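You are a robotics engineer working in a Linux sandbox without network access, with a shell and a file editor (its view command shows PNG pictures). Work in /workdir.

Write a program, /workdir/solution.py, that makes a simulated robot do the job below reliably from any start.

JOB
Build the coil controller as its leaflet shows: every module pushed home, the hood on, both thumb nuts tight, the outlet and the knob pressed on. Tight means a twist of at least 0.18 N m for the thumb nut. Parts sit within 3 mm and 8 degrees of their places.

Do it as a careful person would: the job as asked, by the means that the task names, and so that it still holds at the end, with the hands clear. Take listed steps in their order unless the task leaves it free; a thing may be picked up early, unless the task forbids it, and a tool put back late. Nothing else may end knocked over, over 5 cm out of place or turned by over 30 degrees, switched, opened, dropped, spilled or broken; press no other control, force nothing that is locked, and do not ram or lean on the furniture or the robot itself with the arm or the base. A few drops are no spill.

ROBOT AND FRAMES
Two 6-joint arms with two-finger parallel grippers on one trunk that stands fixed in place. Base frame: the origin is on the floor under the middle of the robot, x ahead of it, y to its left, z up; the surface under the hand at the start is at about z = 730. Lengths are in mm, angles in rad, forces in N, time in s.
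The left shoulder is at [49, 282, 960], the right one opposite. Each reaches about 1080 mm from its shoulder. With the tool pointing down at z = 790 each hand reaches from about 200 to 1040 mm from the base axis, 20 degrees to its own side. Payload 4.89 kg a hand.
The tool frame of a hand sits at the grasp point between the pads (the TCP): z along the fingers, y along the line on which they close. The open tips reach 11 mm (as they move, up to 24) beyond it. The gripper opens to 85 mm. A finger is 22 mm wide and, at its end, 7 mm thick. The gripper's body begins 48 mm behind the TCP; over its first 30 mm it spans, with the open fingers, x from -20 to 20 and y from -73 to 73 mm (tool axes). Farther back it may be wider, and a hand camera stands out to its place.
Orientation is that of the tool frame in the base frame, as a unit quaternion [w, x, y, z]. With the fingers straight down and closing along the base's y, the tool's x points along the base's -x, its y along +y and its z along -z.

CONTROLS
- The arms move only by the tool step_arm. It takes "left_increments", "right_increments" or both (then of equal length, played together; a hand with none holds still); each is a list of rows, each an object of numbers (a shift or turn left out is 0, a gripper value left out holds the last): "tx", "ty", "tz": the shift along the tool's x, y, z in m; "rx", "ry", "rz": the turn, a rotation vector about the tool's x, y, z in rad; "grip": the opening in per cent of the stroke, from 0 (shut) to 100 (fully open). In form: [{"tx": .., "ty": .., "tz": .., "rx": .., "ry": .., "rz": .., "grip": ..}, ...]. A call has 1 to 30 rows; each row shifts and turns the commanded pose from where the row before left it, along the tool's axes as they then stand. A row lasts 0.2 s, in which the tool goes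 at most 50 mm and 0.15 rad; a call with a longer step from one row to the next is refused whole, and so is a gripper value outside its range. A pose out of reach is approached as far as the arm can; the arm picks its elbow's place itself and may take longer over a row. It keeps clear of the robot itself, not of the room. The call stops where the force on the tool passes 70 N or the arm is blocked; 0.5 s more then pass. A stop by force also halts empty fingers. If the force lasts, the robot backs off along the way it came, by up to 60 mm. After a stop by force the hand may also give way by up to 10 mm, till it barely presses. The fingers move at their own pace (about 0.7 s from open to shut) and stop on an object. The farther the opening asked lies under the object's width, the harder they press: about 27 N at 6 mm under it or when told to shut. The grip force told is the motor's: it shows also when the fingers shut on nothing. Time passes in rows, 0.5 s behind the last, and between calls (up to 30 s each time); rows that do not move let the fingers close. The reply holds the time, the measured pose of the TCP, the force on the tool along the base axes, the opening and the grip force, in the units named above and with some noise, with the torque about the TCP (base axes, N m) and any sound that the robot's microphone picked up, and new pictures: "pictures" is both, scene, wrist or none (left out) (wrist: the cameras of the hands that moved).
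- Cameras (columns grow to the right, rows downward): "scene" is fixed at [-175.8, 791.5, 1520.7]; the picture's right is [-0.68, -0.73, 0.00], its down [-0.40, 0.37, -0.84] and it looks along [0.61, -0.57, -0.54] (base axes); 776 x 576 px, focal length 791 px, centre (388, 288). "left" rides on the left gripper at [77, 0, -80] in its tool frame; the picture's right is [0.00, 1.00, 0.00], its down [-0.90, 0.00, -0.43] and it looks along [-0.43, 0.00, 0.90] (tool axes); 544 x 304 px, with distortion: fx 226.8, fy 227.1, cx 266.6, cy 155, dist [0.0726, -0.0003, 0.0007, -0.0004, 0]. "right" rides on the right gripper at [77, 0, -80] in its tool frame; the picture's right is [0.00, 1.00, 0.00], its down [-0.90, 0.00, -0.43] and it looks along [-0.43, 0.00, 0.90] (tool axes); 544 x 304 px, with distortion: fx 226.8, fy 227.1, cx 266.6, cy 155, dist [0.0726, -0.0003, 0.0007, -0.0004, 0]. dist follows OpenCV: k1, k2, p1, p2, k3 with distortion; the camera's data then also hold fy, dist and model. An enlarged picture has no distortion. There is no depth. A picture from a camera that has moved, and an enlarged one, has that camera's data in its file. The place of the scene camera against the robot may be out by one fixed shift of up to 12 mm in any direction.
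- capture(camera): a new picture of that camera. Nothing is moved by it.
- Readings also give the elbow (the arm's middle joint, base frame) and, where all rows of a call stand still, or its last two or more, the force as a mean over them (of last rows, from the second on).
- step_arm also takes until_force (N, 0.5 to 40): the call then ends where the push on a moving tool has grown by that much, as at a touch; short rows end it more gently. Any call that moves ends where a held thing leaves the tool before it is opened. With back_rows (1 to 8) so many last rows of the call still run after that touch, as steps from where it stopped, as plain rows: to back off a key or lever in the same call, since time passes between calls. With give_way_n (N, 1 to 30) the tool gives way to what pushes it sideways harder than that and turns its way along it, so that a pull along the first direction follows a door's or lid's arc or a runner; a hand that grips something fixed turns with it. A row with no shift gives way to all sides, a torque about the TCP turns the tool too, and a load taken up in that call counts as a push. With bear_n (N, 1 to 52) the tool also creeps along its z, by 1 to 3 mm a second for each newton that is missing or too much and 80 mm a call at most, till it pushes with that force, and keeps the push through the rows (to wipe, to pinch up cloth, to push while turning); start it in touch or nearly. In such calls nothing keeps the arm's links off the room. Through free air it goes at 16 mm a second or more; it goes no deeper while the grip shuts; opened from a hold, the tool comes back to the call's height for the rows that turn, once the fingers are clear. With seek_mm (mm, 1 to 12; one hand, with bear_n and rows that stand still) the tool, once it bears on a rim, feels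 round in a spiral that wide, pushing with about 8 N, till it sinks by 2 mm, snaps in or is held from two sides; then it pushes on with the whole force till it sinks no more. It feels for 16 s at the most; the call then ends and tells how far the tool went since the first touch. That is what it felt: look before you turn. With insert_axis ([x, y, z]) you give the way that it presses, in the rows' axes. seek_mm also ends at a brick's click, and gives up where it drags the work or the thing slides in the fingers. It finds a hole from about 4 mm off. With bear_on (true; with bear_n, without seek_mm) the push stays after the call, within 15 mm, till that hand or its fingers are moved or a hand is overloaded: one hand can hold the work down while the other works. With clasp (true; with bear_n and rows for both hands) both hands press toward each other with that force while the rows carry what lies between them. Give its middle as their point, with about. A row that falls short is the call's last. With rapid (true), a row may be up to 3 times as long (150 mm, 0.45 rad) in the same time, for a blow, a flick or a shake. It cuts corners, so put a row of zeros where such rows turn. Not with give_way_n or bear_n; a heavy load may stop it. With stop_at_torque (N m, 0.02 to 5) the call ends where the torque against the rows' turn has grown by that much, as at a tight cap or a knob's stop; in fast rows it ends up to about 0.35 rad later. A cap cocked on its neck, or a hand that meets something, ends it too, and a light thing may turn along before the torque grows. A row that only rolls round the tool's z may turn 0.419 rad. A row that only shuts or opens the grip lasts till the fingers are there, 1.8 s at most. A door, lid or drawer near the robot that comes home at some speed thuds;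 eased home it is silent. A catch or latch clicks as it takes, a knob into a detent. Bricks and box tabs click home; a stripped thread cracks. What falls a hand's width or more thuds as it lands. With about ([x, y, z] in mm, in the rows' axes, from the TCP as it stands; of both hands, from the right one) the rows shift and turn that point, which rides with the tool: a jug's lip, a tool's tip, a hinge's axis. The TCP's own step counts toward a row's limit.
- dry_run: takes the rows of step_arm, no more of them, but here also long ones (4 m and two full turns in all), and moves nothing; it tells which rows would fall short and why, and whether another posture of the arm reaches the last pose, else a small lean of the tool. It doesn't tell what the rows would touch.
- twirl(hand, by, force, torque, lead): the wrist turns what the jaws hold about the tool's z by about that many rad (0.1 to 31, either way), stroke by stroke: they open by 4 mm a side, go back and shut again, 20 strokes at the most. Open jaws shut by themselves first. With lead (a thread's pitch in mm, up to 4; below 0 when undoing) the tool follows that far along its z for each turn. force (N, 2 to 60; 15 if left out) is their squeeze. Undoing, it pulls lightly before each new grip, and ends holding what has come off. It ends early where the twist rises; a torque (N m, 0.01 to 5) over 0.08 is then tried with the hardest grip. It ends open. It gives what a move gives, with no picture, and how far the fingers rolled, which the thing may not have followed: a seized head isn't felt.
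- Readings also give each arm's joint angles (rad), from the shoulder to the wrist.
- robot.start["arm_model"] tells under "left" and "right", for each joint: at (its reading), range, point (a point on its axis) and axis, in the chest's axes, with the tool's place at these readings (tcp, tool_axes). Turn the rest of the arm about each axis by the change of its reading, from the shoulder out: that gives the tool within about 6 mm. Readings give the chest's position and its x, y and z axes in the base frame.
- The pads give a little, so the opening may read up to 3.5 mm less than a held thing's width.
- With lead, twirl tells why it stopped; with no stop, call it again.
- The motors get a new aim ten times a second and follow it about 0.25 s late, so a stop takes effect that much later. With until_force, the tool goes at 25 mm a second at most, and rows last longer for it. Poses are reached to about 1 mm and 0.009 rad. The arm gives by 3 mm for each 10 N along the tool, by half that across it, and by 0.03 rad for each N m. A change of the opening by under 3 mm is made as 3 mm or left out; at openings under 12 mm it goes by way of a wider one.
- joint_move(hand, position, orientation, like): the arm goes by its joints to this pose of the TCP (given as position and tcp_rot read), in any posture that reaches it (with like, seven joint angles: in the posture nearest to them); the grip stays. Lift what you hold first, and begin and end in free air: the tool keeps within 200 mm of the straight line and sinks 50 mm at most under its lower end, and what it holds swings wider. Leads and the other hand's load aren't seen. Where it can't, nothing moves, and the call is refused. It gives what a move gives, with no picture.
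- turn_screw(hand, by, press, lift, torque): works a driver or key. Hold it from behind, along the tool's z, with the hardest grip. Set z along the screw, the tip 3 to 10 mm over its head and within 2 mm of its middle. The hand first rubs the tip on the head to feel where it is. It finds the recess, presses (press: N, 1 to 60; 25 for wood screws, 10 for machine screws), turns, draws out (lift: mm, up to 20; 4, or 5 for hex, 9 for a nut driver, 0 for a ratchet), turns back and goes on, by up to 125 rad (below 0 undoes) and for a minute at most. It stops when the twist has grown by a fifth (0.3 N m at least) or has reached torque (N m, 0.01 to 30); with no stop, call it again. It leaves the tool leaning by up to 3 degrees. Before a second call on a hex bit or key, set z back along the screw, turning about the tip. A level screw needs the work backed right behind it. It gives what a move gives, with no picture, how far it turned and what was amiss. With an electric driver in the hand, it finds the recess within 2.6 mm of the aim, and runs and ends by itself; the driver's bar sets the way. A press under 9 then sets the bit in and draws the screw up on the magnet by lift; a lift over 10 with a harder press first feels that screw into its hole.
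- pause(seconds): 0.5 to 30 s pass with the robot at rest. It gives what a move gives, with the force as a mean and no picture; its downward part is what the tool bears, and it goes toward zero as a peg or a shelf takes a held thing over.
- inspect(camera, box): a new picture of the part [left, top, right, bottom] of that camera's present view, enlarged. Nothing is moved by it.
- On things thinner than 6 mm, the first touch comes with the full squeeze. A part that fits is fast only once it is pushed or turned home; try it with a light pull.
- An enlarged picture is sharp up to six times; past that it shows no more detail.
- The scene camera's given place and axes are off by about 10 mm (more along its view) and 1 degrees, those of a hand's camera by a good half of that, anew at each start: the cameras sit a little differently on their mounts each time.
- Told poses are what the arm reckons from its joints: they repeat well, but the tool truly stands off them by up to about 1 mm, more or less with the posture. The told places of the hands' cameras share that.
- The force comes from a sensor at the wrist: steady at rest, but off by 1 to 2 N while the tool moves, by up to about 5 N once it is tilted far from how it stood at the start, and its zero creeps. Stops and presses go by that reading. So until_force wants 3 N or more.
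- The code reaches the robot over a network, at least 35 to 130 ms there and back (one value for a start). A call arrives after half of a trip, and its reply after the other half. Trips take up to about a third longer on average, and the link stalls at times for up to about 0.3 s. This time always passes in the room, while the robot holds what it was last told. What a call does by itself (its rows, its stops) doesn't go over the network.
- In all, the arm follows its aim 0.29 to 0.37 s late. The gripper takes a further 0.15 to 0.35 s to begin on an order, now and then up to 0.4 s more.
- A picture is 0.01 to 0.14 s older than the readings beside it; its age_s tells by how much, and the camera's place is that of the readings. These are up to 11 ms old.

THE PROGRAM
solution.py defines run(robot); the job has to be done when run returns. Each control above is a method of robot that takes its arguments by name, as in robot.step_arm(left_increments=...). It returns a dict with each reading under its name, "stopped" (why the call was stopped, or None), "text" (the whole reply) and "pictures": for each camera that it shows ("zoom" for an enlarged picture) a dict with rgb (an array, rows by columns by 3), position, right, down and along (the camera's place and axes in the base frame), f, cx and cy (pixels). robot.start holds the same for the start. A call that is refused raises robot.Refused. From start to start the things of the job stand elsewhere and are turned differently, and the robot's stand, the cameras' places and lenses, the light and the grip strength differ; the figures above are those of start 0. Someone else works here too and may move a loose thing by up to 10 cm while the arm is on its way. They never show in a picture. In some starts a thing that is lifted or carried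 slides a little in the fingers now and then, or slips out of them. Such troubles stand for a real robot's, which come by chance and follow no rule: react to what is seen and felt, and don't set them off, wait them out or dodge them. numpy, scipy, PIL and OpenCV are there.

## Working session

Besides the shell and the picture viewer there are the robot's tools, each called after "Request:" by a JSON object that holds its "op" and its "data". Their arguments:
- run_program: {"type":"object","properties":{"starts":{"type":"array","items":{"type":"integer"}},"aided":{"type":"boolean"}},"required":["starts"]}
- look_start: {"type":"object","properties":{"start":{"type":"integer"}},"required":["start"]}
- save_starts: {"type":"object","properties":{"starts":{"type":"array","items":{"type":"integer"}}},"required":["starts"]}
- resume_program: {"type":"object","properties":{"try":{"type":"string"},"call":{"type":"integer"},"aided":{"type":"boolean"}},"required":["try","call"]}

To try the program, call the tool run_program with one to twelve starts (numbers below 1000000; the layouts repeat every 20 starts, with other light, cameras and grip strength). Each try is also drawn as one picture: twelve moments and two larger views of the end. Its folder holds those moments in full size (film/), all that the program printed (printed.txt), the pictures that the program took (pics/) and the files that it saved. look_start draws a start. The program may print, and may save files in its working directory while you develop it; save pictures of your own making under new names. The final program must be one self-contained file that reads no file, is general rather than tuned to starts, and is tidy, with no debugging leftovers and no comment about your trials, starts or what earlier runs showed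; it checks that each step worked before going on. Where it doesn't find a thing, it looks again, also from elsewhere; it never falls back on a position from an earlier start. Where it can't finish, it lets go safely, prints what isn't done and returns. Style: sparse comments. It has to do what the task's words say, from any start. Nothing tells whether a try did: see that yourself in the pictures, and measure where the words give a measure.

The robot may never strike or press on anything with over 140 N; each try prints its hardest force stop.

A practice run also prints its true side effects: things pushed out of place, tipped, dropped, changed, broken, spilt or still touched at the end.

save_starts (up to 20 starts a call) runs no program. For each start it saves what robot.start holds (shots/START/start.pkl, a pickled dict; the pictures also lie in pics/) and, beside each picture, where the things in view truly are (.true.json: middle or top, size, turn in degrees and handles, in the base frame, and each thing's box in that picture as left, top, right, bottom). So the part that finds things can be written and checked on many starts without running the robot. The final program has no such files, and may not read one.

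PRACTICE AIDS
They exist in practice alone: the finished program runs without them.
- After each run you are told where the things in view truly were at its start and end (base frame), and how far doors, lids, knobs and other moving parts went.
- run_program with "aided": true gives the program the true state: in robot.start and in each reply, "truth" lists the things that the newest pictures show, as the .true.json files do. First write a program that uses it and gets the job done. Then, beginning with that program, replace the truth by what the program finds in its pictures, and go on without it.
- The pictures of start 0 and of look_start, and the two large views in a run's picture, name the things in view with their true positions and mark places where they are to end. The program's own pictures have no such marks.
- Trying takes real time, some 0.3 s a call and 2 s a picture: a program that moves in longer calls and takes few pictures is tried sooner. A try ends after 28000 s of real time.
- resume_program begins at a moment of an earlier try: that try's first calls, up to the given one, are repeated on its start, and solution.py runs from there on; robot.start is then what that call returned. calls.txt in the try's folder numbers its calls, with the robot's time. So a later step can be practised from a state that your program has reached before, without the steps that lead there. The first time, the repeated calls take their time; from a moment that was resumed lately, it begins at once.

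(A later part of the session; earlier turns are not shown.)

```bash
cd /workdir && cat src/c_things.py src/c_zfind.py; cat dev/l.sh; cat dev/k.py; cat dev/shim.py
```

```text
# ---------------------------------------------------------------- the things of the job

SOCKET_TOP = 22.0
HOOD_SEAT = 8.8
HOOD_TOP = 60.0
PANEL = HOOD_SEAT + HOOD_TOP
DISPLAY, DISPLAY_AT = (51, 35), (0, 4)
PITCH, TIGHT = 1.0, 0.3
SOCKETS = ((56, -30, 14.7, 14.7), (29, -30, 19.8, 13.8), (-12, -30, 43.7, 9.4), (-54, -30, 20.6, 17.6),
           (47, 33, 25.8, 21.8), (8, 33, 31.8, 21.8), (-42, 33, 43.8, 21.8))
STUDS = ((-77, 6), (77, 6))
OUTLET_HOLE, KNOB_SHAFT = (-50, -38), (46, -40)


class Kind:
    """A loose part: its body stands on z = 0 and what goes into the socket lies below."""

    def __init__(self, name, shape, size, below, hue=None, is_round=False, labelled=False):
        self.name, self.shape, self.size, self.below = name, shape, vec(*size), below
        self.hue, self.is_round, self.labelled = hue, is_round, labelled
        self.height = self.size[2]
        self.middle = vec(0, 0, self.height / 2)

    def centre(self, T):
        return apply(T, self.middle)

    def about_middle(self, v):
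        return shift(*self.middle) @ turn(v) @ shift(*-self.middle)

    @functools.lru_cache(None)
    def rests(self, fine):
        """The poses in which it can stand or lie, with its middle over the origin."""
        step = (4.0 if self.size[0] < 100 else 8.0) / fine / (norm(self.size) / 2)
        ends = circle(9 if self.is_round else step, np.pi)
        if self.size[0] > 100:
            faces = [(np.zeros(3), circle(step))]
        else:
            faces = [(np.zeros(3), ends), (np.pi * X, ends), (np.pi / 2 * X, circle(step))]
            faces += [] if self.is_round or self.size[0] > 3 * self.size[1] else [(np.pi / 2 * Y, circle(step))]
        poses = []
        for v, yaws in faces:
            T = turn(v) @ shift(*-self.middle)
            low = apply(T, self.shape.corners)[:, 2].min() if v.any() else T[2, 3]
            poses += [pose(-low * Z, rot(a * Z)) @ T for a in yaws]
        return poses


def pins(shape, pitch, r):
    for x in (-pitch / 2, pitch / 2):
        shape.cylinder(x, 0, r, -9, 0, tag=1, rims=(True, False))
    return shape


def heat_sink():
    s = Shape(2.5).box(0, 0, 33.9, 26, 0, 5)
    for x in np.linspace(-16.27, 16.27, 9):
        s.box(x, 0, 1.35, 26, 5, 32, edges=False)
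        for side in (-1, 1):
            s.line((x + side * 0.67, -13, 32), (x + side * 0.67, 13, 32))
            for y in (-13, 13):
                s.line((x + side * 0.67, y, 5), (x + side * 0.67, y, 32))
    return pins(s, 19, 2.0)


def control_card():
    s = Shape(1.5).box(0, 0, 46, 2, 0, 33).box(0, 0, 32, 2, -9, 0, tag=1).box(0, 0, 26, 12, 14, 31)
    for x in (-14, 0, 14):
        s.box(x, 0, 8, 5, 4, 10)
    return s


def chassis():
    s = Shape(2.5).box(0, 0, 185.3, 135.4, 0, HOOD_SEAT, edges=False).rect(0, 0, 140, 104, 10.4)
    top = SOCKET_TOP - 0.4
    for x, y, w, d in SOCKETS:
        s.box(x, y, w, d, 8, top, edges=False).rect(x, y, w, d, top)
    s.ring(56, -30, 4, top).rect(29, -30, 11.8, 4.3, top).rect(-12, -30, 33.1, 3, top)
    for x, y, pitch, r in ((-54, -30, 10, 1.9), (47, 33, 13, 2.3), (8, 33, 19, 2.5), (-42, 33, 28, 2.5)):
        s.ring(x - pitch / 2, y, r, top).ring(x + pitch / 2, y, r, top)
    for x, y in STUDS:
        s.cylinder(x, y, 4.8, 8, 66, edges=False).cylinder(x, y, 2.9, 66, 80, edges=False)
    for i, j in itertools.product((-1, 1), repeat=2):
        s.box(81.1 * i, 56.1 * j, 10.2, 10.2, 8, 27.7, edges=False)
        s.box(79.1 * i, 54.1 * j, 6.3, 6.3, 27.7, 35.8, edges=False)
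    return s


def chassis_close_up():
    s = chassis().rect(0, 0, 185.3, 135.4, HOOD_SEAT)
    for i, j in itertools.product((-1, 1), repeat=2):
        for x, y, w, d in SOCKETS:
            s.line((x + i * w / 2, y + j * d / 2, 11), (x + i * w / 2, y + j * d / 2, SOCKET_TOP))
        s.rect(81.1 * i, 56.1 * j, 10.2, 10.2, HOOD_SEAT).rect(79.1 * i, 54.1 * j, 6.3, 6.3, 35.8)
        for x, y in ((86.2, 51), (76, 61.2), (86.2, 61.2)):
            s.line((x * i, y * j, HOOD_SEAT), (x * i, y * j, 27.7))
    for x, y in STUDS:
        s.cylinder(x, y, 3, 67, 79.6, rims=(False, True))
    return s


def hood():
    s = Shape(3).box(0, 0, 180, 130, 0, HOOD_TOP).box(*DISPLAY_AT, *DISPLAY, HOOD_TOP, 79.3)
    for x, y in STUDS:
        s.ring(x, y, 4.1, HOOD_TOP, tag=1)
    return s.ring(*OUTLET_HOLE, 9.15, HOOD_TOP, tag=1).cylinder(*KNOB_SHAFT, 2.8, HOOD_TOP, 73, tag=1)


def leaflet():
    s = Shape(12).box(0, 145, 420, 304, -12, 0, edges=False).rect(0, 148, 420, 297, 0).rect(151, 62, 91, 64, 0)
    for x in np.linspace(-200, 200, 5):
        s.line((x, 8, 0), (x, 258, 0))
    for y in (8, 133, 258):
        s.line((-200, y, 0), (200, y, 0))
    return s


CHASSIS = chassis()
BLOCK = Shape(5).box(0, 0, 190, 180, 0, 16)
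MAT = Shape(6).box(0, 0, 210, 240, 0, 9)
LEAFLET = leaflet()
LEAFLET_LEAN = pose((0, 0, 7), rot(1.04 * X))

RELAY = Kind('relay', pins(Shape(1.5).box(0, 0, 25.7, 23.7, 0, 29.9), 13, 2.0), (26, 24, 30), 9, 'orange',
             labelled=True)
HEAT_SINK = Kind('heat sink', heat_sink(), (34, 26, 32), 9)
POWER = Kind('power module', pins(Shape().box(0, 0, 47.7, 27.7, 0, 30.9), 28, 2.1), (48, 28, 31), 9,
             labelled=True)
FUSE = Kind('fuse', Shape(1.2).cylinder(0, 0, 7.5, 0, 21.9).cylinder(0, 0, 3.5, -9, 0, tag=1, rims=(True, False)),
            (15, 15, 22), 9, 'red', True)
PROBE = Kind('probe module', Shape(1.5).box(0, 0, 19.7, 14.7, 0, 25.9).box(0, 0, 11, 3.6, -9, 0, tag=1),
             (20, 15, 26), 9, 'yellow', labelled=True)
CARD = Kind('control card', control_card(), (46, 12, 33), 9, 'green')
CAPACITOR = Kind('capacitor', pins(Shape(1.2).cylinder(0, 0, 10, 0, 29.6).ring(0, 0, 8.6, 30), 10, 1.5),
                 (20, 20, 30), 9, 'blue', True)
HOOD = Kind('hood', hood(), (180, 130, 80), 0, 'slate')
NUT = Kind('thumb nut', Shape(1.2).cylinder(0, 0, 12.75, 6, 18).ring(0, 0, 3.4, 18).cylinder(0, 0, 8, 0, 6),
           (26, 26, 18), 0, 'yellow', True)
OUTLET = Kind('outlet', Shape(1.2).cylinder(0, 0, 12.4, 0, 12.6).ring(0, 0, 9, 13).ring(0, 0, 1.9, 13)
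              .cylinder(0, 0, 8.7, -9, 0, rims=(True, False)), (25, 25, 13), 9, None, True)
KNOB = Kind('knob', Shape(1.2).cylinder(0, 0, 15, 0, 18.3, rims=(True, False))
            .cylinder(0, 0, 13, 18.3, 20, rims=(False, True)), (30, 30, 20), 0, None, True)

# In the leaflet's order: each part, its seat on the chassis, and how far above that it begins to engage.
PLAN = ((RELAY, (47, 33, SOCKET_TOP), 9), (HEAT_SINK, (8, 33, SOCKET_TOP), 9), (POWER, (-42, 33, SOCKET_TOP), 9),
        (FUSE, (56, -30, SOCKET_TOP), 9), (PROBE, (29, -30, SOCKET_TOP), 9), (CARD, (-12, -30, SOCKET_TOP), 9),
        (CAPACITOR, (-54, -30, SOCKET_TOP), 9), (HOOD, (0, 0, HOOD_SEAT), 73),
        (NUT, (*STUDS[0], PANEL), 11), (NUT, (*STUDS[1], PANEL), 11),
        (OUTLET, (*OUTLET_HOLE, PANEL), 9), (KNOB, (*KNOB_SHAFT, PANEL), 13))
# ---------------------------------------------------------------- finding things in pictures

def scan(shape, poses, view, slack, count):
    """The best fits anywhere in a view from straight above, at most one for each place."""
    start = shift(*view.at_height(view.size / 2, TABLE))
    found = []
    for score, T in best([x for P in poses for x in snaps(shape, start @ P, view, 2000, slack, count=count)], 400):
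        if len(found) < count and all(norm((T - P)[:2, 3]) > 25 for _, P in found):
            found.append((score, T))
    return found


def find_flat(shape, views, full):
    """A big thing that stands level on the table."""
    found = []
    for view in views:
        for _, T in scan(shape, [turn(a * Z) for a in circle(0.06, full)], view, 1, 3):
            T = best([x for a in (-0.03, 0, 0.03) for x in snaps(shape, T @ turn(a * Z), view, 16, 1)])[0][1]
            T = fit(shape, T, views, (5, 3, 2), (9, 9, 0.1, 1e-3, 1e-3, 0.1))
            found.append((support(shape, T, views), T))
    return best(found)[0]


def find_leaflet(views, behind):
    shifts = grid(np.arange(60, 400, 10), np.arange(-320, 320, 10), [0])
    found = []
    for a in np.arange(-0.5, 0.51, 0.05):
        T = pose(behind, rot((a - np.pi / 2) * Z)) @ LEAFLET_LEAN
        points, tangents = apply(T, LEAFLET.points[::3]) + shifts[:, None], LEAFLET.tangents[::3] @ T[:3, :3].T
        scores = sum(view.agreement(points, tangents, 2) for view in views)
        found += [(scores[k], shift(*shifts[k]) @ T) for k in np.argsort(-scores)[:6]]
    found = [fit(LEAFLET, T, views, (7, 5, 3, 2), (9, 4, 4, 0.01, 0.03, 0.03)) for _, T in best(found, 16)]
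    return best((support(LEAFLET, T, views), T) for T in found)[0]


def likeness(kind, T, views, others=()):
    """The share of the part's body that shows its colour, in the view that shows most."""
    points = kind.shape.surface
    points = points[points[:, 2] > 0][::1 + len(points) // 200]
    shares = [0.0]
    for view in views:
        seen = apply(T, points[~kind.shape.hides(points, apply(inv(T), view.eye))])
        seen = seen[view.shows(seen, others)]
        if len(seen):
            shares.append(view.pick(view.coloured(kind.hue), seen + 0.2 * (kind.centre(T) - seen)).mean())
    return max(shares)


def gain(shape, T, views, others=()):
    """Grows with every edge that the pose explains, and falls with every one that it gets wrong."""
    count = sum(len(view.outline(shape, T, others)[0]) for view in views)
    return (support(shape, T, views, others) - 0.3) * np.sqrt(count)


def distinct(scored, count):
    """The best scored poses, no two turned alike."""
    kept = []
    for score, T in best(scored, 60):
        if len(kept) < count and all(abs(T[:3, 0] @ P[:3, 0]) < 0.96 or T[:3, 2] @ P[:3, 2] < 0.96 for _, P in kept):
            kept.append((score, T))
    return kept


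def guesses(kind, place, view, others, reach, count):
    """Poses near this place on the ground that fit one view, with their scores."""
    slack = int(np.clip(round(view.scale(place) * (1.1 if kind is not HOOD else 2)), 1, 5))
    found = [snaps(kind.shape, shift(*place) @ P, view, reach, slack, others)[0] for P in kind.rests(1.5)]
    return distinct(found, count)


def likely(kind, T):
    """From 0 to 1: parts seldom lean or stand on their heads, and never sink into the table."""
    up = np.abs(T[2, :3])
    lean = np.arccos(min(1.0, max(up[2], norm(up[:2]) if kind.is_round else up.max())))
    sunk = max(0.0, TABLE - 3 - apply(T, kind.shape.corners)[:, 2].min())
    return np.exp(-lean / 2.5 - sunk / 10) * (0.85 if T[2, 2] < -0.7 else 1.0)


def spun(kind, T, views, others):
    """The pose turned about its own axis as the pins or the label tell."""
    if kind is CAPACITOR:
        turned = [T @ turn(a * Z) for a in circle(0.15, np.pi) - np.pi / 2]
        score, P = best((support(kind.shape, P, views, others, 1), P) for P in turned)[0]
        return P if score > max(0.3, support(kind.shape, T, views, others, 1) + 0.05) else T
    if kind.labelled:
        # The name is printed on the back half of the top.
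        name = grid(np.linspace(-0.36, 0.36, 30), (0.07, 0.11, 0.15), [1]) * kind.size
        bands, contrast = (apply(T, name), apply(T, name * (1, -1, 1))), 0.0
        for view in views:
            if T[:3, 2] @ unit(view.eye - bands[0][0]) > 0.25 and all(view.shows(b, others).mean() > 0.7 for b in bands):
                back, front = (view.pick(view.smooth, band).mean() for band in bands)
                contrast += (front - back) / (front + back)
        return T @ turn(np.pi * Z) if contrast < -0.02 else T
    return T


def measure(kind, starts, views, others):
    """The pose that fits all views best, from guesses that fit the first."""
    def scored(T, reaches):
        T = fit(kind.shape, T, views, reaches + (1,), (6, 6, 6, 0.3, 0.3, 0.3), others=others)
        T = fit(kind.shape, spun(kind, T, views, others), views, (0.7, 0.5), (6, 6, 6, 0.3, 0.3, 0.3), others=others)
        return gain(kind.shape, T, views, others) * likely(kind, T), T

    def deepened(T):
        shifts = np.arange(-22, 30, 1.0)[:, None] * unit(views[0].eye - kind.centre(T))
        scores = -1e-3 * np.linalg.norm(shifts, axis=1)
        for view in views[1:]:
            points, tangents, _ = kind.shape.edges(apply(inv(T), view.eye))
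            scores += view.agreement(apply(T, points) + shifts[:, None], tangents @ T[:3, :3].T, 2)
        return shift(*shifts[np.argmax(scores)]) @ T

    found = [scored(deepened(T), reaches) for _, T in starts for reaches in ((1,), (3, 2, 1.5))]
    lean = 0.06 if kind is HOOD else 0.22
    for phase in (0, 0.5):
        for _, T in distinct(found, 3 if phase == 0 else 1):
            for a in circle(1.1) + phase:
                P = T @ kind.about_middle(T[:3, :3].T @ rot(a * Z) @ X * lean)
                found.append(scored(deepened(snap(kind.shape, P, views[0], 5, 2, others)), (2, 1.5)))
    found.append(scored(best(found)[0][1] @ kind.about_middle(np.pi * (Z if kind is HOOD else X)), (1,)))
    return best(found)[0][1]


def remeasure(kind, T, tool, views, others):
    """The pose of a held part that may have slid or swung between the pads since it was at T."""
    pad = tool @ shift(z=15)
    slides = grid(np.arange(-9, 9.1, 1.5), [0], np.arange(-9, 16.6, 1.5))
    moved = slides @ tool[:3, :3].T
    found = []
    for a in np.linspace(-1, 1, 11) * (0.2 if kind is HOOD else 0.55):
        P, scores = pad @ turn(a * Y) @ inv(pad) @ T, -0.003 * np.linalg.norm(slides, axis=1)
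        for view in views:
            points, tangents, _ = kind.shape.edges(apply(inv(P), view.eye))
            seen = np.flatnonzero(view.shows(apply(P, points), others))[::2]
            if len(seen):
                scores += view.agreement(apply(P, points[seen]) + moved[:, None], tangents[seen] @ P[:3, :3].T, 3)
        found += [(scores[k], shift(*moved[k]) @ P) for k in np.argsort(-scores)[:2]]
    fits = []
    for P in [T] + [P for _, P in best(found, 5)]:
        P = fit(kind.shape, P, views, (2, 1.5, 1), (3, 3, 3, 0.1, 0.1, 0.1), others=others)
        P = fit(kind.shape, spun(kind, P, views, others), views, (0.7, 0.5, 0.4), (3, 3, 3, 0.1, 0.1, 0.1), others=others)
        fits.append((gain(kind.shape, P, views, others), P))
    return best(fits)[0][1]


def is_there(kind, T, views, others):
    return (min(support(kind.shape, T, [view], others) for view in views) > (0.42 if kind.hue else 0.58)
            and likeness(kind, T, views, others) > (0.12 if kind is CARD else 0.45) and likely(kind, T) > 0.45)
#!/bin/bash
cut -c1-260 /workdir/runs/$1*/log.txt | grep -v "~ step_arm \['stopped in row [0-9]* (.* hand): FORCE'\]" | sed 's/array//g; s/  */ /g'
import sys,glob,cv2,numpy as np
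ims=[]
for a in sys.argv[1:]:
    r,k=a.split(':')
    for c in k.split(','):
        for f in sorted(glob.glob(f'/workdir/runs/{r}/k{int(c):04d}*')):
            im=cv2.imread(f); W=np.zeros((304,1088,3),np.uint8); W[:,:im.shape[1]]=im[:,:1088]
            cv2.putText(W,f.split('runs/')[1],(3,12),0,.42,(0,0,255)); ims.append(W)
cv2.imwrite('/tmp/a.png',np.vstack(ims))
import pickle as _pk, time as _time, traceback as _tb
np.set_printoptions(suppress=True,precision=2,linewidth=200)
_F=open('log.txt','w') if not globals().get('OFFLINE') else None
_CALLS=[]; _T0=_time.time(); _NOW=[0.]
def note(*a):
    a=[twist(x).round(3) if isinstance(x,np.ndarray) and x.shape==(4,4) else round(float(x),2) if isinstance(x,(float,np.floating)) else x for x in a]
    print(f'[{len(_CALLS)} t{_NOW[0]:.0f}]',*a,file=_F,flush=True)
def _dump(x):
    with open('keep.pkl','ab') as f: _pk.dump(x,f)
def keep(tag,views,shape,T,others):
    ims=[]
    for view in views:
        im=(255*(view.rgb/255.)**.7).astype(np.uint8)
        _,u,n,_=view.outline(shape,T,others)
        f=lambda x,y:(int(x*16),int(y*16))
        for (x,y),(a,b) in zip(u,n): cv2.line(im,f(x-b*.6,y+a*.6),f(x+b*.6,y-a*.6),(0,255,255),1,cv2.LINE_AA,4)
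        ims.append(cv2.resize(im,(544,304)))
    cv2.imwrite(f'k{len(_CALLS):04d}_{tag.replace(" ","_")}.jpg',np.hstack(ims)[...,::-1])
    _dump((len(_CALLS),tag,T,[(v.hand.name,cv2.imencode('.png',v.rgb)[1],v.focal,v.centre,v.placed,v.hand.mount,v.hand.balance,v.hand.gap,v.hand.T) for v in views]))
class _Rec:
    def __init__(s,r): s._r=r; s.start=r.start; s.Refused=r.Refused
    def __getattr__(s,n):
        def f(**k):
            try: o=getattr(s._r,n)(**k)
            except s.Refused as e:
                _CALLS.append((n,k,str(e))); note('REFUSED',n,e); raise
            _CALLS.append((n,k,{a:b for a,b in o.items() if a!='pictures'})); _NOW[0]=o.get('time_s',_NOW[0])
            x=[l for l in o['text'].split('\n') if not l.startswith(('left_','right_','chest','time_s','left joints','right joints')) and n!='inspect']
            if x or o.get('stopped'): note('   ~',n,[l.replace('; the commanded pose now lies on the row\'s line, as far along as the tool got','').replace('the force on the tool changed by as much as was asked','FORCE') for l in x])
            return o
        return f
_run=run
def run(robot):
    try: _run(_Rec(robot))
    except Exception:
        note(_tb.format_exc()); print(_tb.format_exc()[-600:])
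    finally:
        note('rss',__import__('resource').getrusage(0).ru_maxrss//1024,'real',_time.time()-_T0,'cpu',_time.process_time())
        if _F: _pk.dump((dict(robot.start),_CALLS,globals().get('KEEP')),open('log.pkl','wb'))
```

```bash
cd /workdir && cat src/a_geom.py src/b_vision.py
```

```text
import copy
import functools
import itertools

import cv2
import numpy as np
from scipy.optimize import least_squares
from scipy.spatial.transform import Rotation

X, Y, Z = np.eye(3)
TABLE = 730.0


# ---------------------------------------------------------------- poses

def vec(*v):
    return np.array(v, float)


def norm(v):
    return float(np.linalg.norm(v))


def unit(v):
    return v / np.linalg.norm(v, axis=-1, keepdims=True)


def rot(v):
    return cv2.Rodrigues(np.array(v, float))[0]


def rotvec(R):
    return Rotation.from_matrix(R).as_rotvec()


def pose(p=(0, 0, 0), R=np.eye(3)):
    T = np.eye(4)
    T[:3, :3], T[:3, 3] = R, p
    return T


def shift(x=0.0, y=0.0, z=0.0):
    return pose((x, y, z))


def turn(v):
    return pose(R=rot(v))


def inv(T):
    return pose(-T[:3, :3].T @ T[:3, 3], T[:3, :3].T)


def apply(T, points):
    return np.asarray(points) @ T[:3, :3].T + T[:3, 3]


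def twist(T):
    return np.r_[T[:3, 3], rotvec(T[:3, :3])]


def untwist(d):
    return pose(d[:3], rot(d[3:]))


def between(A, B, t):
    R = A[:3, :3] @ rot(t * rotvec(A[:3, :3].T @ B[:3, :3]))
    return pose(A[:3, 3] + t * (B[:3, 3] - A[:3, 3]), R)


def heading(v):
    return float(np.arctan2(v[1], v[0]))


def angle(a, b):
    return float(np.arccos(np.clip(unit(a) @ unit(b), -1, 1)))


def wrap(a):
    return (a + np.pi) % (2 * np.pi) - np.pi


def circle(step, full=2 * np.pi):
    return np.linspace(0, full, int(np.ceil(full / step)), endpoint=False)


def grid(*axes):
    return np.stack(np.meshgrid(*axes), -1).reshape(-1, len(axes)).astype(float)


def frame(z, y):
    """Axes with this z, and a y as near as can be to the given one."""
    z = unit(z)
    x = unit(np.cross(y, z))
    return np.c_[x, np.cross(z, x), z]


# ---------------------------------------------------------------- shapes

class Shape:
    """Boxes and upright cylinders, with points along the edges that a camera can see."""

    def __init__(self, step=2.0):
        self.step = step
        self.boxes, self.cylinders, self.sides = [], [], []
        self.points, self.tangents, self.tags = np.zeros((0, 3)), np.zeros((0, 3)), np.zeros(0, int)

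    def add(self, points, tangents, tag):
        self.points = np.r_[self.points, points]
        self.tangents = np.r_[self.tangents, np.broadcast_to(tangents, points.shape)]
        self.tags = np.r_[self.tags, np.full(len(points), tag)]
        return self

    def line(self, a, b, tag=0):
        a, b = vec(*a), vec(*b)
        n = max(1, int(norm(b - a) / self.step))
        trim = min(0.4, 1.2 / norm(b - a))
        t = np.linspace(trim, 1 - trim, n) if n > 1 else vec(0.5)
        return self.add(a + t[:, None] * (b - a), unit(b - a), tag)

    def rect(self, x, y, w, d, z, tag=0):
        c = [(x + i * w / 2, y + j * d / 2, z) for i, j in ((-1, -1), (1, -1), (1, 1), (-1, 1))]
        for k in range(4):
            self.line(c[k - 1], c[k], tag)
        return self

    def ring(self, x, y, r, z, tag=0):
        a = np.linspace(0, 2 * np.pi, max(12, int(2 * np.pi * r / self.step)), endpoint=False)
        c, s = np.cos(a), np.sin(a)
        return self.add(np.c_[x + r * c, y + r * s, z + 0 * a], np.c_[-s, c, 0 * a], tag)

    def box(self, x, y, w, d, z0, z1, tag=0, edges=True):
        self.boxes.append((vec(x, y, (z0 + z1) / 2), vec(w, d, z1 - z0) / 2))
        if edges:
            self.rect(x, y, w, d, z0, tag).rect(x, y, w, d, z1, tag)
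            for i, j in itertools.product((-w / 2, w / 2), (-d / 2, d / 2)):
                self.line((x + i, y + j, z0), (x + i, y + j, z1), tag)
        return self

    def cylinder(self, x, y, r, z0, z1, tag=0, edges=True, rims=(True, True)):
        self.cylinders.append((vec(x, y, (z0 + z1) / 2), r, (z1 - z0) / 2))
        if edges:
            self.sides.append((x, y, r, np.linspace(z0 + 1.2, z1 - 1.2, max(2, int((z1 - z0) / self.step))), tag))
            for z in itertools.compress((z0, z1), rims):
                self.ring(x, y, r, z, tag)
        return self

    def joined(self, other, at, edges):
        """A new shape: this one, and the other shifted to that place."""
        s = Shape()
        for part, (x, y, z) in ((self, (0, 0, 0)), (other, at)):
            s.boxes += [(c + (x, y, z), h) for c, h in part.boxes]
            s.cylinders += [(c + (x, y, z), r, h) for c, r, h in part.cylinders]
            if edges or part is self:
                s.sides += [(a + x, b + y, r, zs + z, tag) for a, b, r, zs, tag in part.sides]
                s.add(part.points + (x, y, z), part.tangents, 0)
        return s

    def around(self, place, radius):
        """The same solids with only the edges near this place."""
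        s, near = copy.copy(self), np.linalg.norm(self.points - place, axis=1) < radius
        s.points, s.tangents, s.tags = self.points[near], self.tangents[near], self.tags[near]
        s.sides = [side for side in self.sides if norm(vec(*side[:2], side[3][0]) - place) < radius]
        return s

    def hides(self, points, eye, margin=-0.08):
        """Which of the points have a solid between them and the eye."""
        ray = eye - points
        ray = np.where(np.abs(ray) < 1e-9, 1e-9, ray)
        hidden = np.zeros(len(points), bool)
        for c, h in self.boxes:
            a, b = (c - h - margin - points) / ray, (c + h + margin - points) / ray
            near, far = np.minimum(a, b).max(1), np.maximum(a, b).min(1)
            hidden |= (near < far) & (far > 0) & (near < 1)
        for c, r, h in self.cylinders:
            q = points - c
            aa = (ray[:, :2] ** 2).sum(1)
            mid = -(q[:, :2] * ray[:, :2]).sum(1) / aa
            square = mid ** 2 - ((q[:, :2] ** 2).sum(1) - (r + margin) ** 2) / aa
            root = np.sqrt(np.maximum(square, 0))
            a, b = (-h - margin - q[:, 2]) / ray[:, 2], (h + margin - q[:, 2]) / ray[:, 2]
            near, far = np.maximum(mid - root, np.minimum(a, b)), np.minimum(mid + root, np.maximum(a, b))
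            hidden |= (square > 0) & (near < far) & (far > 0) & (near < 1)
        return hidden

    def edges(self, eye):
        points, tangents, tags = [self.points], [self.tangents], [self.tags]
        for x, y, r, zs, tag in self.sides:
            d = eye[:2] - (x, y)
            if norm(d) > 1.5 * r:
                for a in heading(d) + vec(-1, 1) * np.arccos(r / norm(d)):
                    points.append(np.c_[x + r * np.cos(a) + 0 * zs, y + r * np.sin(a) + 0 * zs, zs])
                    tangents.append(np.tile(Z, (len(zs), 1)))
                    tags.append(np.full(len(zs), tag))
        points, tangents, tags = (np.concatenate(v) for v in (points, tangents, tags))
        seen = ~self.hides(points, eye)
        return points[seen], tangents[seen], tags[seen]

    def distance(self, points):
        d = np.full(len(points), 1e6)
        for c, h in self.boxes:
            q = np.abs(points - c) - h
            d = np.minimum(d, np.linalg.norm(np.maximum(q, 0), axis=1) + np.minimum(q.max(1), 0))
        for c, r, h in self.cylinders:
            q = np.c_[np.linalg.norm((points - c)[:, :2], axis=1) - r, np.abs(points[:, 2] - c[2]) - h]
            d = np.minimum(d, np.linalg.norm(np.maximum(q, 0), axis=1) + np.minimum(q.max(1), 0))
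        return d

    def skin(self, step):
        """Points all over the surface."""
        def spread(h):
            return np.linspace(-h, h, int(np.ceil(2 * h / step)) + 1)
        out = []
        for c, h in self.boxes:
            g = grid(*map(spread, h))
            out.append(c + g[np.isclose(np.abs(g), h).any(1)])
        for c, r, h in self.cylinders:
            for radius in np.linspace(r, 0, int(np.ceil(r / step)) + 1):
                a = np.linspace(0, 2 * np.pi, max(8, int(2 * np.pi * radius / step)), endpoint=False)
                for z in spread(h) if radius == r else (-h, h):
                    out.append(c + np.c_[radius * np.cos(a), radius * np.sin(a), z + 0 * a])
        return np.concatenate(out)

    def surface(self):
        return self.skin(4.0)

    def corners(self):
        return self.skin(40.0)
# ---------------------------------------------------------------- pictures

MOUNT = pose((77, 0, -80.5), frame(vec(-0.4305, 0, 0.9026), vec(-0.9026, 0, -0.4305)))
BINS = 8
HUES = {'red': (357, 13, 0.45), 'orange': (22, 11, 0.45), 'yellow': (45, 12, 0.4), 'green': (135, 30, 0.3),
        'blue': (226, 22, 0.45), 'slate': (224, 25, 0.2)}


def tip(gap):
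    """How far the finger tips reach beyond the TCP."""
    return float(np.interp(gap, (0, 15, 28, 40, 55, 70, 85), (24.2, 24.2, 23.5, 22.3, 19.7, 16.1, 10.6)))


@functools.lru_cache(None)
def gripper(gap, shut=None):
    """The hand as solids; with shut, also the room that the fingers sweep to get there."""
    shut = gap if shut is None else shut
    g, t, s = gap / 2, tip(gap), Shape()
    for side in (-1, 1):
        for half, y0, y1, z0, z1 in ((11, shut / 2, g + 7, t - 38, tip(shut)), (11, g + 7, g + 13.5, t - 40, t - 6),
                                     (14, g - 2, g + 32, t - 56, t - 39), (20, 0, 55 + g / 2.4, -70, t - 56)):
            s.box(0, side * (y0 + y1) / 2, 2 * half, y1 - y0, z0, z1, edges=False)
    s.box(0, 0, 40, 148, -100, -62, edges=False).box(-44, 0, 28, 36, -130, -76, edges=False)
    return s.cylinder(0, 0, 42, -260, -86, edges=False).box(80, 0, 44, 44, -125, -76, edges=False)


def fingers(gap):
    """The part of the hand that its own camera sees."""
    g, t, s = gap / 2, tip(gap), Shape()
    for side in (-1, 1):
        for half, y0, y1, z0, z1 in ((11, g, g + 7, t - 38, t), (11, g + 7, g + 14, t - 40, t - 5),
                                     (15, g - 1, g + 33, t - 70, t - 38)):
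            s.box(0, side * (y0 + y1) / 2, 2 * half, y1 - y0, z0, z1, edges=False)
    return s


class View:
    """An undistorted picture from a hand's camera."""

    def __init__(self, rgb, focal, centre, tool, hand, gap):
        self.rgb, self.focal, self.centre, self.tool, self.hand = rgb, focal, centre, tool, hand
        self.size = vec(rgb.shape[1], rgb.shape[0])
        self.fingers, self.blockers = fingers(gap), []
        self.smooth = cv2.GaussianBlur(rgb.astype(np.float32), (0, 0), 0.9)
        gx, gy = (cv2.Sobel(self.smooth, -1, *d, scale=1 / 8) for d in ((1, 0), (0, 1)))
        self.tensor = np.dstack([(gx * gx).sum(2), (gx * gy).sum(2), (gy * gy).sum(2)])
        self.grain = max(0.5, float(np.sqrt(np.percentile(self.tensor[..., 0] + self.tensor[..., 2], 35))))
        self.maps, self.free = {}, True

    @property
    def placed(self):
        return shift(*self.hand.bias) @ self.tool

    @property
    def camera(self):
        return self.placed @ self.hand.mount

    @property
    def eye(self):
        return self.camera[:3, 3]

    def project(self, points, camera=None):
        q = apply(inv(self.camera if camera is None else camera), points)
        return q[..., :2] / np.maximum(q[..., 2:], 1e-3) * self.focal + self.centre

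    def at_height(self, uv, z):
        q = (np.asarray(uv, float) - self.centre) / self.focal
        ray = np.concatenate([q, np.ones_like(q[..., :1])], -1) @ self.camera[:3, :3].T
        return self.eye + ray * (z - self.eye[2]) / np.minimum(ray[..., 2:], -1e-3)

    def scale(self, point):
        """Pixels to a millimetre at this point."""
        return self.focal / max(apply(inv(self.camera), point)[2], 1.0)

    def shows(self, points, others=(), border=4):
        uv = self.project(points)
        seen = (uv > border).all(1) & (uv < self.size - 1 - border).all(1)
        for shape, T in ((self.fingers, self.placed), *self.blockers, *others):
            if seen.any():
                back = inv(T)
                seen[seen] = ~shape.hides(apply(back, points[seen]), apply(back, self.eye), 0.0)
        return seen

    def outline(self, shape, T, others=()):
        """The edge points of a shape in view: where on the shape, where in the picture, normals and tags."""
        points, tangents, tags = shape.edges(apply(inv(T), self.eye))
        world = apply(T, points)
        uv = self.project(world)
        along = self.project(apply(T, points + 0.1 * tangents)) - uv
        seen = self.shows(world, others) & (np.linalg.norm(along, axis=1) > 0.025 * self.scale(T[:3, 3]))
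        along = unit(along[seen])
        return points[seen], uv[seen], np.c_[-along[:, 1], along[:, 0]], tags[seen]

    def sure(self, strength):
        """From 0 to 1: how surely a gradient is an edge and not grain."""
        return strength ** 2 / (strength ** 2 + (1.2 + 1.6 * self.grain) ** 2)

    def edge_near(self, uv, normals, reach):
        """Distance along each normal to the best edge within reach, and how sure that edge is."""
        steps = np.arange(-np.ceil(reach) - 1, np.ceil(reach) + 2)
        nx, ny = normals[:, :1], normals[:, 1:]
        J = 0
        for k in (-2, 0, 2):
            x, y = uv[:, :1] + steps * nx + k * ny, uv[:, 1:] + steps * ny - k * nx
            J = J + cv2.remap(self.tensor, x.astype(np.float32), y.astype(np.float32), cv2.INTER_LINEAR) / 3
        across = np.maximum(J[..., 0] * nx ** 2 + 2 * J[..., 1] * nx * ny + J[..., 2] * ny ** 2, 0)
        g = np.sqrt(across)
        clean = np.maximum(g - np.sqrt(np.maximum(J[..., 0] + J[..., 2] - across, 0)), 0)[:, 1:-1]
        clean *= (g[:, 1:-1] >= g[:, 2:]) & (g[:, 1:-1] > g[:, :-2])
        worth = self.sure(clean) * (1 + 0.25 * np.log1p(clean)) * np.exp(-0.5 * (steps[1:-1] / (0.8 * reach)) ** 2)
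        i, k = np.arange(len(uv)), np.argmax(worth, 1)
        a, b, c = g[i, k], g[i, k + 1], g[i, k + 2]
        return steps[k + 1] + np.clip(0.5 * (a - c) / np.minimum(a - 2 * b + c, -1e-6), -1, 1), self.sure(clean[i, k])

    def edge_maps(self, slack):
        """For each edge direction: how near every pixel is to such an edge."""
        if slack not in self.maps:
            J, maps = self.tensor, []
            x, y = np.meshgrid(*(np.arange(n, dtype=np.float32) for n in self.size.astype(int)))
            for a in np.arange(BINS) * np.pi / BINS:
                c, s = np.float32(np.cos(a)), np.float32(np.sin(a))
                across = np.maximum(J[..., 0] * c * c + 2 * J[..., 1] * c * s + J[..., 2] * s * s, 0)
                g = np.sqrt(across)
                clean = np.maximum(g - np.sqrt(np.maximum(J[..., 0] + J[..., 2] - across, 0)), 0)
                clean *= self.free
                for k in (-1, 1):
                    clean *= g >= cv2.remap(g, x + k * c, y + k * s, cv2.INTER_LINEAR)
                wide = cv2.dilate(self.sure(clean).astype(np.float32),
                                  cv2.getStructuringElement(cv2.MORPH_ELLIPSE, (2 * slack + 1,) * 2))
                wide = cv2.GaussianBlur(wide, (0, 0), 0.3 + 0.5 * slack)
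                maps.append((wide - 0.5 * cv2.blur(wide, (12 * slack + 1,) * 2))[::slack, ::slack].copy())
            self.maps[slack] = np.array(maps)
        return self.maps[slack]

    def votes(self, uv, normals, reach, slack):
        """The edge support of these points for every shift of them within reach, in steps of slack pixels."""
        rx, ry = (int(np.ceil(min(reach, n / 2) / slack)) for n in self.size)
        if (slack, rx, ry) not in self.maps:
            self.maps[slack, rx, ry] = [np.pad(m, ((ry, ry + 1), (rx, rx + 1))) for m in self.edge_maps(slack)]
        maps = self.maps[slack, rx, ry]
        bins = np.round(np.arctan2(normals[:, 1], normals[:, 0]) / np.pi * BINS).astype(int) % BINS
        total = np.zeros((2 * ry + 1, 2 * rx + 1), np.float32)
        for (x, y), k in zip(np.round(uv / slack).astype(int).tolist(), bins.tolist()):
            total += maps[k][y:y + 2 * ry + 1, x:x + 2 * rx + 1]
        return total / max(len(uv), 1)

    def agreement(self, points, tangents, slack):
        """The edge support of rows of points."""
        uv = self.project(points)
        along = self.project(points + tangents) - uv
        bins = np.round(np.arctan2(along[..., 0], -along[..., 1]) / np.pi * BINS).astype(int) % BINS
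        x, y = np.moveaxis(np.clip(uv, 0, self.size - 1).astype(int) // slack, -1, 0)
        return (self.edge_maps(slack)[bins, y, x] * ((uv > 0) & (uv < self.size)).all(-1)).mean(-1)

    def cover(self, others):
        """Leaves the fingers and these things out of all searches."""
        us, vs = (np.arange(0, n, 4) + 1.5 for n in self.size)
        free = self.shows(self.at_height(grid(us, vs), TABLE + 1), others, -9).reshape(len(vs), len(us))
        self.free = cv2.resize(cv2.erode(free.astype(np.uint8), None), self.rgb.shape[1::-1], interpolation=0) > 0
        self.forget()

    def forget(self):
        self.maps = {}

    def hsv(self):
        return cv2.cvtColor(self.smooth * self.hand.balance / 255, cv2.COLOR_RGB2HSV)

    def coloured(self, hue):
        h, s, v = self.hsv.transpose(2, 0, 1)
        if hue is None:
            return (s < 0.3) | (s * v < 0.06)
        middle, width, least = HUES[hue]
        return (np.abs((h - middle + 180) % 360 - 180) < width) & (s > least) & (s * v > 0.1 * least)

    def pick(self, picture, points):
        x, y = np.round(self.project(points)).astype(int).T
        return picture[np.clip(y, 0, picture.shape[0] - 1), np.clip(x, 0, picture.shape[1] - 1)]

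    def blobs(self, hue, area, z):
        """Places at that height with at least so many square millimetres of this hue, the largest first."""
        _, _, stats, middles = cv2.connectedComponentsWithStats((self.coloured(hue) & self.free).astype(np.uint8))
        places = [self.at_height(middles[k], z) for k in 1 + np.argsort(-stats[1:, 4])[:12]]
        return [p for p, n in zip(places, -np.sort(-stats[1:, 4])) if n > area * self.scale(p) ** 2]


# ---------------------------------------------------------------- fitting shapes to pictures

def snaps(shape, T, view, reach, slack=2, others=(), count=1):
    """Slides the shape level to where its edges fit best: so many poses, each with its score."""
    points, uv, normals, _ = view.outline(shape, T, others)
    if len(points) < 8:
        return [(0.0, T)]
    middle, some = apply(T, points.mean(0)), slice(None, None, 1 + len(points) // 160)
    total = view.votes(uv[some], normals[some], 8 * np.ceil(reach * view.scale(T[:3, 3]) / 8), slack)
    found, apart = [], int(15 * view.scale(middle) / slack) + 1
    for _ in range(count):
        y, x = np.unravel_index(np.argmax(total), total.shape)
        move = slack * (vec(x, y) - (vec(*total.shape[::-1]) - 1) / 2)
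        found.append((float(total[y, x]), shift(*(view.at_height(view.project(middle) + move, middle[2]) - middle)) @ T))
        total[max(0, y - apart):y + apart, max(0, x - apart):x + apart] = -1
    return found


def snap(shape, T, view, reach, slack=2, others=()):
    return snaps(shape, T, view, reach, slack, others)[0][1]


def best(scored, count=1):
    return sorted(scored, key=lambda item: -item[0])[:count]


def edge_rows(shape, T, view, reach, others=(), carrier=None):
    """For each edge point: its miss in pixels, how that changes with a twist of T, and a weight."""
    points, uv, normals, _ = view.outline(shape, T, others)
    if not len(points):
        return np.zeros(0), np.zeros((0, 6)), np.zeros(0), np.zeros(0)
    reach = max(2.0, reach * view.scale(T[:3, 3]))
    miss, weight = view.edge_near(uv, normals, reach)
    local = inv(view.camera) @ T
    q = apply(local, points)
    g = np.c_[normals, -(normals * q[:, :2]).sum(1) / q[:, 2]] * view.focal / q[:, 2:]
    g = g @ local[:3, :3]
    return miss, np.c_[g, np.cross(points, g)], weight, np.full(len(miss), max(0.8, reach / 3))


def robust_step(miss, J, weight, width, stiffness, pull):
    step = np.zeros(J.shape[1])
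    for k in (2, 1, 1, 1, 1):
        w = weight / (1 + ((miss - J @ step) / (k * width)) ** 2) ** 2 / (4 * width ** 2)
        step = np.linalg.solve(J.T @ (J * w[:, None]) + stiffness, J.T @ (w * miss) + stiffness @ pull)
    return step


def fit(shape, T, views, reaches=(2.5, 1.5, 1.0, 0.6, 0.4), loose=(5, 5, 5, 0.2, 0.2, 0.2), prior=None, others=()):
    """Draws the shape's edges onto those in the pictures; loose is how far it may leave the prior, in its own axes."""
    prior = T if prior is None else prior
    stiffness = np.diag(1 / np.array(loose, float) ** 2)
    for reach in reaches:
        rows = [np.concatenate(c) for c in zip(*(edge_rows(shape, T, v, reach, others) for v in views))]
        T = T @ untwist(robust_step(*rows, stiffness, twist(inv(T) @ prior)))
    return T


def support(shape, T, views, others=(), tag=None, slack=0.45):
    """The share of the shape's edge points in view that lie on an edge."""
    total, count = 0.0, 0
    for view in views:
        _, uv, normals, tags = view.outline(shape, T, others)
        if tag is not None:
            uv, normals = uv[tags == tag], normals[tags == tag]
        if len(uv):
            width = max(1.0, slack * view.scale(T[:3, 3]))
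            miss, weight = view.edge_near(uv, normals, max(2.0, 1.5 * width))
            total, count = total + (weight * np.exp(-0.5 * (miss / width) ** 2)).sum(), count + len(uv)
    return total / (count + 4)


def solve_mount(shape, T, views):
    """Sets the camera's mount to the one that best explains views from several sides, and gives the shape's pose."""
    def misses(x):
        mount, P = MOUNT @ untwist(x[:6]), T @ untwist(x[6:])
        rows = [root @ twist(inv(tool @ mount @ local) @ P) for tool, local, root in seen]
        return np.concatenate(rows + [x / (6, 6, 8, 0.012, 0.012, 0.012, 30, 30, 8, 0.003, 0.003, 0.1)])

    for reach, slack in ((32, 3), (8, 2)):
        seen = []
        for view in views:
            tries = best([x for a in np.linspace(-1, 1, 7) * reach / 400 for dz in (-reach / 4, 0, reach / 4)
                          for x in snaps(shape, T @ pose(dz * Z, rot(a * Z)), view, reach, slack)], 2)
            tries = [fit(shape, P, [view], (2.5, 2, 1.5, 1, 1, 0.6, 0.5), (10, 10, 10, 0.03, 0.03, 0.03)) for _, P in tries]
            score, P = best((support(shape, P, [view]), P) for P in tries)[0]
            if score > 0.62:
                miss, J, weight, width = edge_rows(shape, P, view, 0.5)
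                w = weight / (1 + (miss / width) ** 2) ** 2
                spread = np.linalg.inv(J.T @ (J * w[:, None]) + 1e-3 * np.eye(6))
                spread += np.diag(vec(0.2, 0.2, 0.2, 0.001, 0.001, 0.001) ** 2)
                seen.append((view.placed, inv(view.camera) @ P, np.linalg.cholesky(np.linalg.inv(spread)).T))
        x = least_squares(misses, np.zeros(12), loss='soft_l1', x_scale='jac').x
        views[0].hand.mount, T = MOUNT @ untwist(x[:6]), T @ untwist(x[6:])
    return T
```

```bash
cd /workdir && dev/l.sh 011_start17 | grep -n "FITTED\|TROUBLE\|rss" | head -40; dev/l.sh 011_start17 | awk '/FITTED power/{f=1} f' | head -70
```

```text
44:[147 t311] FITTED relay
58:[177 t365] FITTED heat sink
74:[209 t414] FITTED power module
96:[293 t614] TROUBLE the fuse could not be lined up
113:[355 t748] TROUBLE the fuse could not be lined up
130:[417 t886] TROUBLE the fuse could not be lined up
147:[474 t997] TROUBLE the fuse could not be lined up
164:[536 t1133] TROUBLE the fuse could not be lined up
181:[598 t1269] TROUBLE the fuse could not be lined up
198:[657 t1392] TROUBLE the fuse could not be lined up
215:[719 t1532] TROUBLE the fuse could not be lined up
232:[781 t1667] TROUBLE the fuse could not be lined up
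249:[843 t1803] TROUBLE the fuse could not be lined up
266:[905 t1938] TROUBLE the fuse could not be lined up
267:[915 t1960] rss 240 real 1819.42 cpu 138.92
[209 t414] FITTED power module
[211 t416] grasp fuse left move 15.0 [-6.33 19.56 25.02 1.34 0.91 -0.74] 24.0
[215 t430] pick fuse 0.58 0.69 1.0
[217 t435] took 15.7 [-0.51 0.08 0.26 -0. 0. -0. ]
[232 t465] examine fuse [500.1 360.02 737.26 1.49 -0.59 -0.46] [0.81 0.72] 1.0 0.99
[232 t465] grasp fuse left pass 7.29 [ 1.62 20.14 -1. 1.27 1.17 -1.27] 24.0
[236 t489] pick fuse 0.57 0.72 1.0
[238 t493] took 14.8 [ 0.25 -0.4 0.17 -0. -0. 0.01]
[245 t503] sight fuse [ 0.88 -0.03 -1.27 -0. -0. 0.02] [0.59 0.84]
[248 t510] taken over 14.8 10 [-0.47 -0.3 0.19 0. 0. 0. ] [ 0.1 -0.9 -0.1]
[257 t528] anchor [ 0.59 -0.34 0. 0. -0. 0. ] [([-0.04, 0.2 , 0.02]), ([0.59, 0.13, 0.39])] [0.73 0.81] 0.79
[257 t528] sight fuse [-1.91 1.23 -1.41 0.03 0.05 0. ] [0.47 0.72]
[264 t545] anchor [-0.04 0.7 0. -0. -0. -0. ] [([-0.11, -0.04, 0.03]), ([ 0.28, -0.04, 0.23])] [0.87 0.81] 0.85
[264 t545] sight fuse [ 1.01 -0.39 0.97 -0.01 -0.04 0. ] [0.55 0.72]
[271 t562] anchor [-0.07 -0.44 0. -0. -0. 0. ] [([-0.05, 0.11, 0. ]), ([0.39, 0.02, 0.23])] [0.75 0.81] 0.81
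[271 t562] sight fuse [-1.35 0.84 -0.73 0.04 0.06 -0. ] [0.51 0.77]
[278 t579] anchor [ 0.17 0.42 0. -0. -0. 0. ] [([-0.06, -0.07, 0. ]), ([ 0.18, -0.04, 0.08])] [0.85 0.81] 0.86
[278 t579] sight fuse [ 0.94 -0.43 1. -0.04 -0.05 0. ] [0.54 0.72]
[285 t595] anchor [ 0.03 -0.64 0. -0. -0. 0. ] [([-0.07, 0.15, 0.12]), ([0.63, 0.19, 0.39])] [0.73 0.81] 0.78
[285 t595] sight fuse [-1.07 0.53 -0.64 0.04 0.06 0. ] [0.48 0.75]
[292 t612] anchor [-0.14 0.46 0. -0. -0. -0. ] [([-0.05, -0.06, 0.04]), ([ 0.16, -0.06, 0.07])] [0.85 0.81] 0.86
[292 t612] sight fuse [ 0.9 -0.69 0.82 -0.04 -0.05 -0. ] [0.51 0.7 ]
[293 t614] TROUBLE the fuse could not be lined up
[307 t637] examine fuse [501.15 26.58 736.81 0. -0.05 -0.01] [0.87 0.83] 1.0 0.98
[307 t637] grasp fuse right fit 0.53 [ 0. 0. 34.2 0. 3.14 -0. ] 24.0
[311 t645] pick fuse 0.72 0.61 1.0
[313 t650] took 14.8 [-0.21 -0.44 0.07 -0. -0. -0. ]
[320 t665] anchor [ 0.01 -0.21 -0. -0. 0. 0. ] [([-0.14, -0.04, -0.11]), ([0.5 , 0.17, 0.23])] [0.76 0.82] 0.79
[320 t665] sight fuse [-0.72 1.84 -2.54 0.05 0.03 -0. ] [0.47 0.73]
[327 t682] anchor [-0.09 0.4 0. -0. -0. -0. ] [([-0.07, -0.03, 0.02]), ([ 0.17, -0.08, 0.09])] [0.85 0.81] 0.86
[327 t682] sight fuse [ 1.46 -0.68 0.66 -0.02 -0.05 0. ] [0.55 0.71]
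[334 t698] anchor [ 0.21 -0.67 0. -0. -0. 0. ] [([-0.06, 0.29, -0.01]), ([0.63, 0.15, 0.37])] [0.76 0.81] 0.78
[334 t698] sight fuse [-1.19 0.65 -0.52 -0. 0.04 -0. ] [0.49 0.75]
[341 t715] anchor [-0.25 0.51 0. -0. -0. -0. ] [([-0.11, -0.12, 0.04]), ([0.23, 0.03, 0.07])] [0.87 0.8 ] 0.86
[341 t715] sight fuse [ 0.99 -0.7 0.88 -0.02 -0.03 0. ] [0.49 0.72]
[348 t732] anchor [ 0.04 -0.21 0. -0. 0. 0. ] [([-0.12, -0.02, -0.09]), ([0.35, 0.08, 0.15])] [0.74 0.81] 0.81
[348 t732] sight fuse [-1.22 0.32 -0.88 0.02 0.05 0. ] [0.47 0.76]
[355 t748] anchor [ 0.15 0.31 0. 0. 0. -0. ] [([-0.04, -0.12, 0.13]), ([ 0.13, 0.03, -0.06])] [0.87 0.81] 0.86
[355 t748] sight fuse [ 1.13 -0.22 1.03 -0.01 -0.04 -0. ] [0.57 0.71]
[355 t748] TROUBLE the fuse could not be lined up
[369 t775] examine fuse [501.61 25.81 736.98 0.01 -0.05 -0. ] [0.83 0.82] 1.0 0.98
[369 t775] grasp fuse right fit 0.53 [ 0. 0. 34.2 0. 3.14 -0. ] 24.0
[373 t782] pick fuse 0.71 0.62 1.0
[375 t787] took 14.8 [ 0.77 -0.31 -0.22 -0. 0. -0. ]
[382 t802] anchor [-0.05 -0.38 0. -0. 0. -0. ] [([-0.08, 0.17, -0.01]), ([0.57, 0.15, 0.31])] [0.77 0.81] 0.8
[382 t802] sight fuse [-1.71 1. -2.07 0.01 0.02 -0. ] [0.52 0.74]
[389 t819] anchor [-0.05 0.31 0. -0. -0. 0. ] [([-0.04, 0. , 0.14]), ([ 0.15, -0.05, 0.05])] [0.87 0.81] 0.87
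[389 t819] sight fuse [ 1.15 -0.63 0.51 -0. -0.03 -0. ] [0.55 0.7 ]
[396 t836] anchor [-0.07 -0.42 -0. -0. 0. 0. ] [([-0.05, 0.08, -0. ]), ([0.53, 0.13, 0.29])] [0.74 0.81] 0.8
[396 t836] sight fuse [-1.07 0.77 -0.78 0.01 0.03 -0. ] [0.47 0.73]
[403 t853] anchor [ 0.16 0.42 0. -0. -0. -0. ] [([-0.08, 0.1 , 0. ]), ([ 0.22, -0.18, 0.25])] [0.88 0.81] 0.85
[403 t853] sight fuse [ 0.7 -0.37 1.3 -0.01 -0.04 -0. ] [0.55 0.74]
[410 t869] anchor [ 0.01 -0.34 0. -0. 0. -0. ] [([-0.12, 0.16, -0.12]), ([0.47, 0.13, 0.25])] [0.76 0.81] 0.8
[410 t869] sight fuse [-0.96 0.21 -1.12 0.01 0.04 -0. ] [0.52 0.72]
[417 t886] anchor [-0.16 0.43 0. -0. -0. -0. ] [([-0.14, -0.27, 0.15]), ([0.31, 0.08, 0.06])] [0.88 0.82] 0.84
[417 t886] sight fuse [ 1.48 -0.09 1.05 -0.01 -0.05 -0. ] [0.54 0.7 ]
[417 t886] TROUBLE the fuse could not be lined up
[431 t911] examine fuse [501.66 24.09 736.54 -0. -0.05 0. ] [0.87 0.83] 1.0 0.98
[431 t911] grasp fuse right fit 0.53 [ 0. 0. 34.2 0. 3.14 -0. ] 24.0
[435 t918] pick fuse 0.64 0.65 1.0
[437 t923] took 14.8 [ 0.53 -0.78 -0.82 0.01 0. -0. ]
[444 t938] anchor [ 0.1 -0.47 0. -0. 0. 0. ] [([-0.06, -0.07, 0.04]), ([0.47, 0.12, 0.23])] [0.76 0.82] 0.81
[444 t938] sight fuse [ 1.65 -0.6 -0.73 -0.02 -0.06 -0. ] [0.55 0.61]
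[449 t942] anchor [-0.05 0.43 0. -0. -0. -0. ] [([-0.63, 0.12, 0.07]), ([ 0.25, -0.18, 0.17])] [0.79 0.81] 0.79
[449 t942] sight fuse [-1.95 0.97 -0.93 0.03 0.05 0. ] [0.46 0.62]
[453 t947] anchor [ 0. -0. 0. -0. -0. 0.] [([-0.51, -0.02, 0.24]), ([ 0.25, -0.14, 0.15])] [0.79 0.82] 0.81
[453 t947] sight fuse [-1.11 0.34 0.06 0.01 0.04 0. ] [0.51 0.6 ]
[460 t964] anchor [ 0.1 -0.14 0. -0. -0. -0. ] [([-0.14, -0.04, 0.05]), ([ 0.32, -0.06, 0.22])] [0.88 0.81] 0.84
[460 t964] sight fuse [ 1.34 0.48 1.05 0.01 -0.04 0. ] [0.56 0.72]
[467 t981] anchor [ 0.02 -0.53 0. 0. 0. 0. ] [([-0.07, 0.23, -0.01]), ([0.6 , 0.16, 0.32])] [0.75 0.82] 0.79
```

```bash
cd /workdir && python3 dev/k.py 011_start17:264,271,278,285
```

```text
(no output)
```

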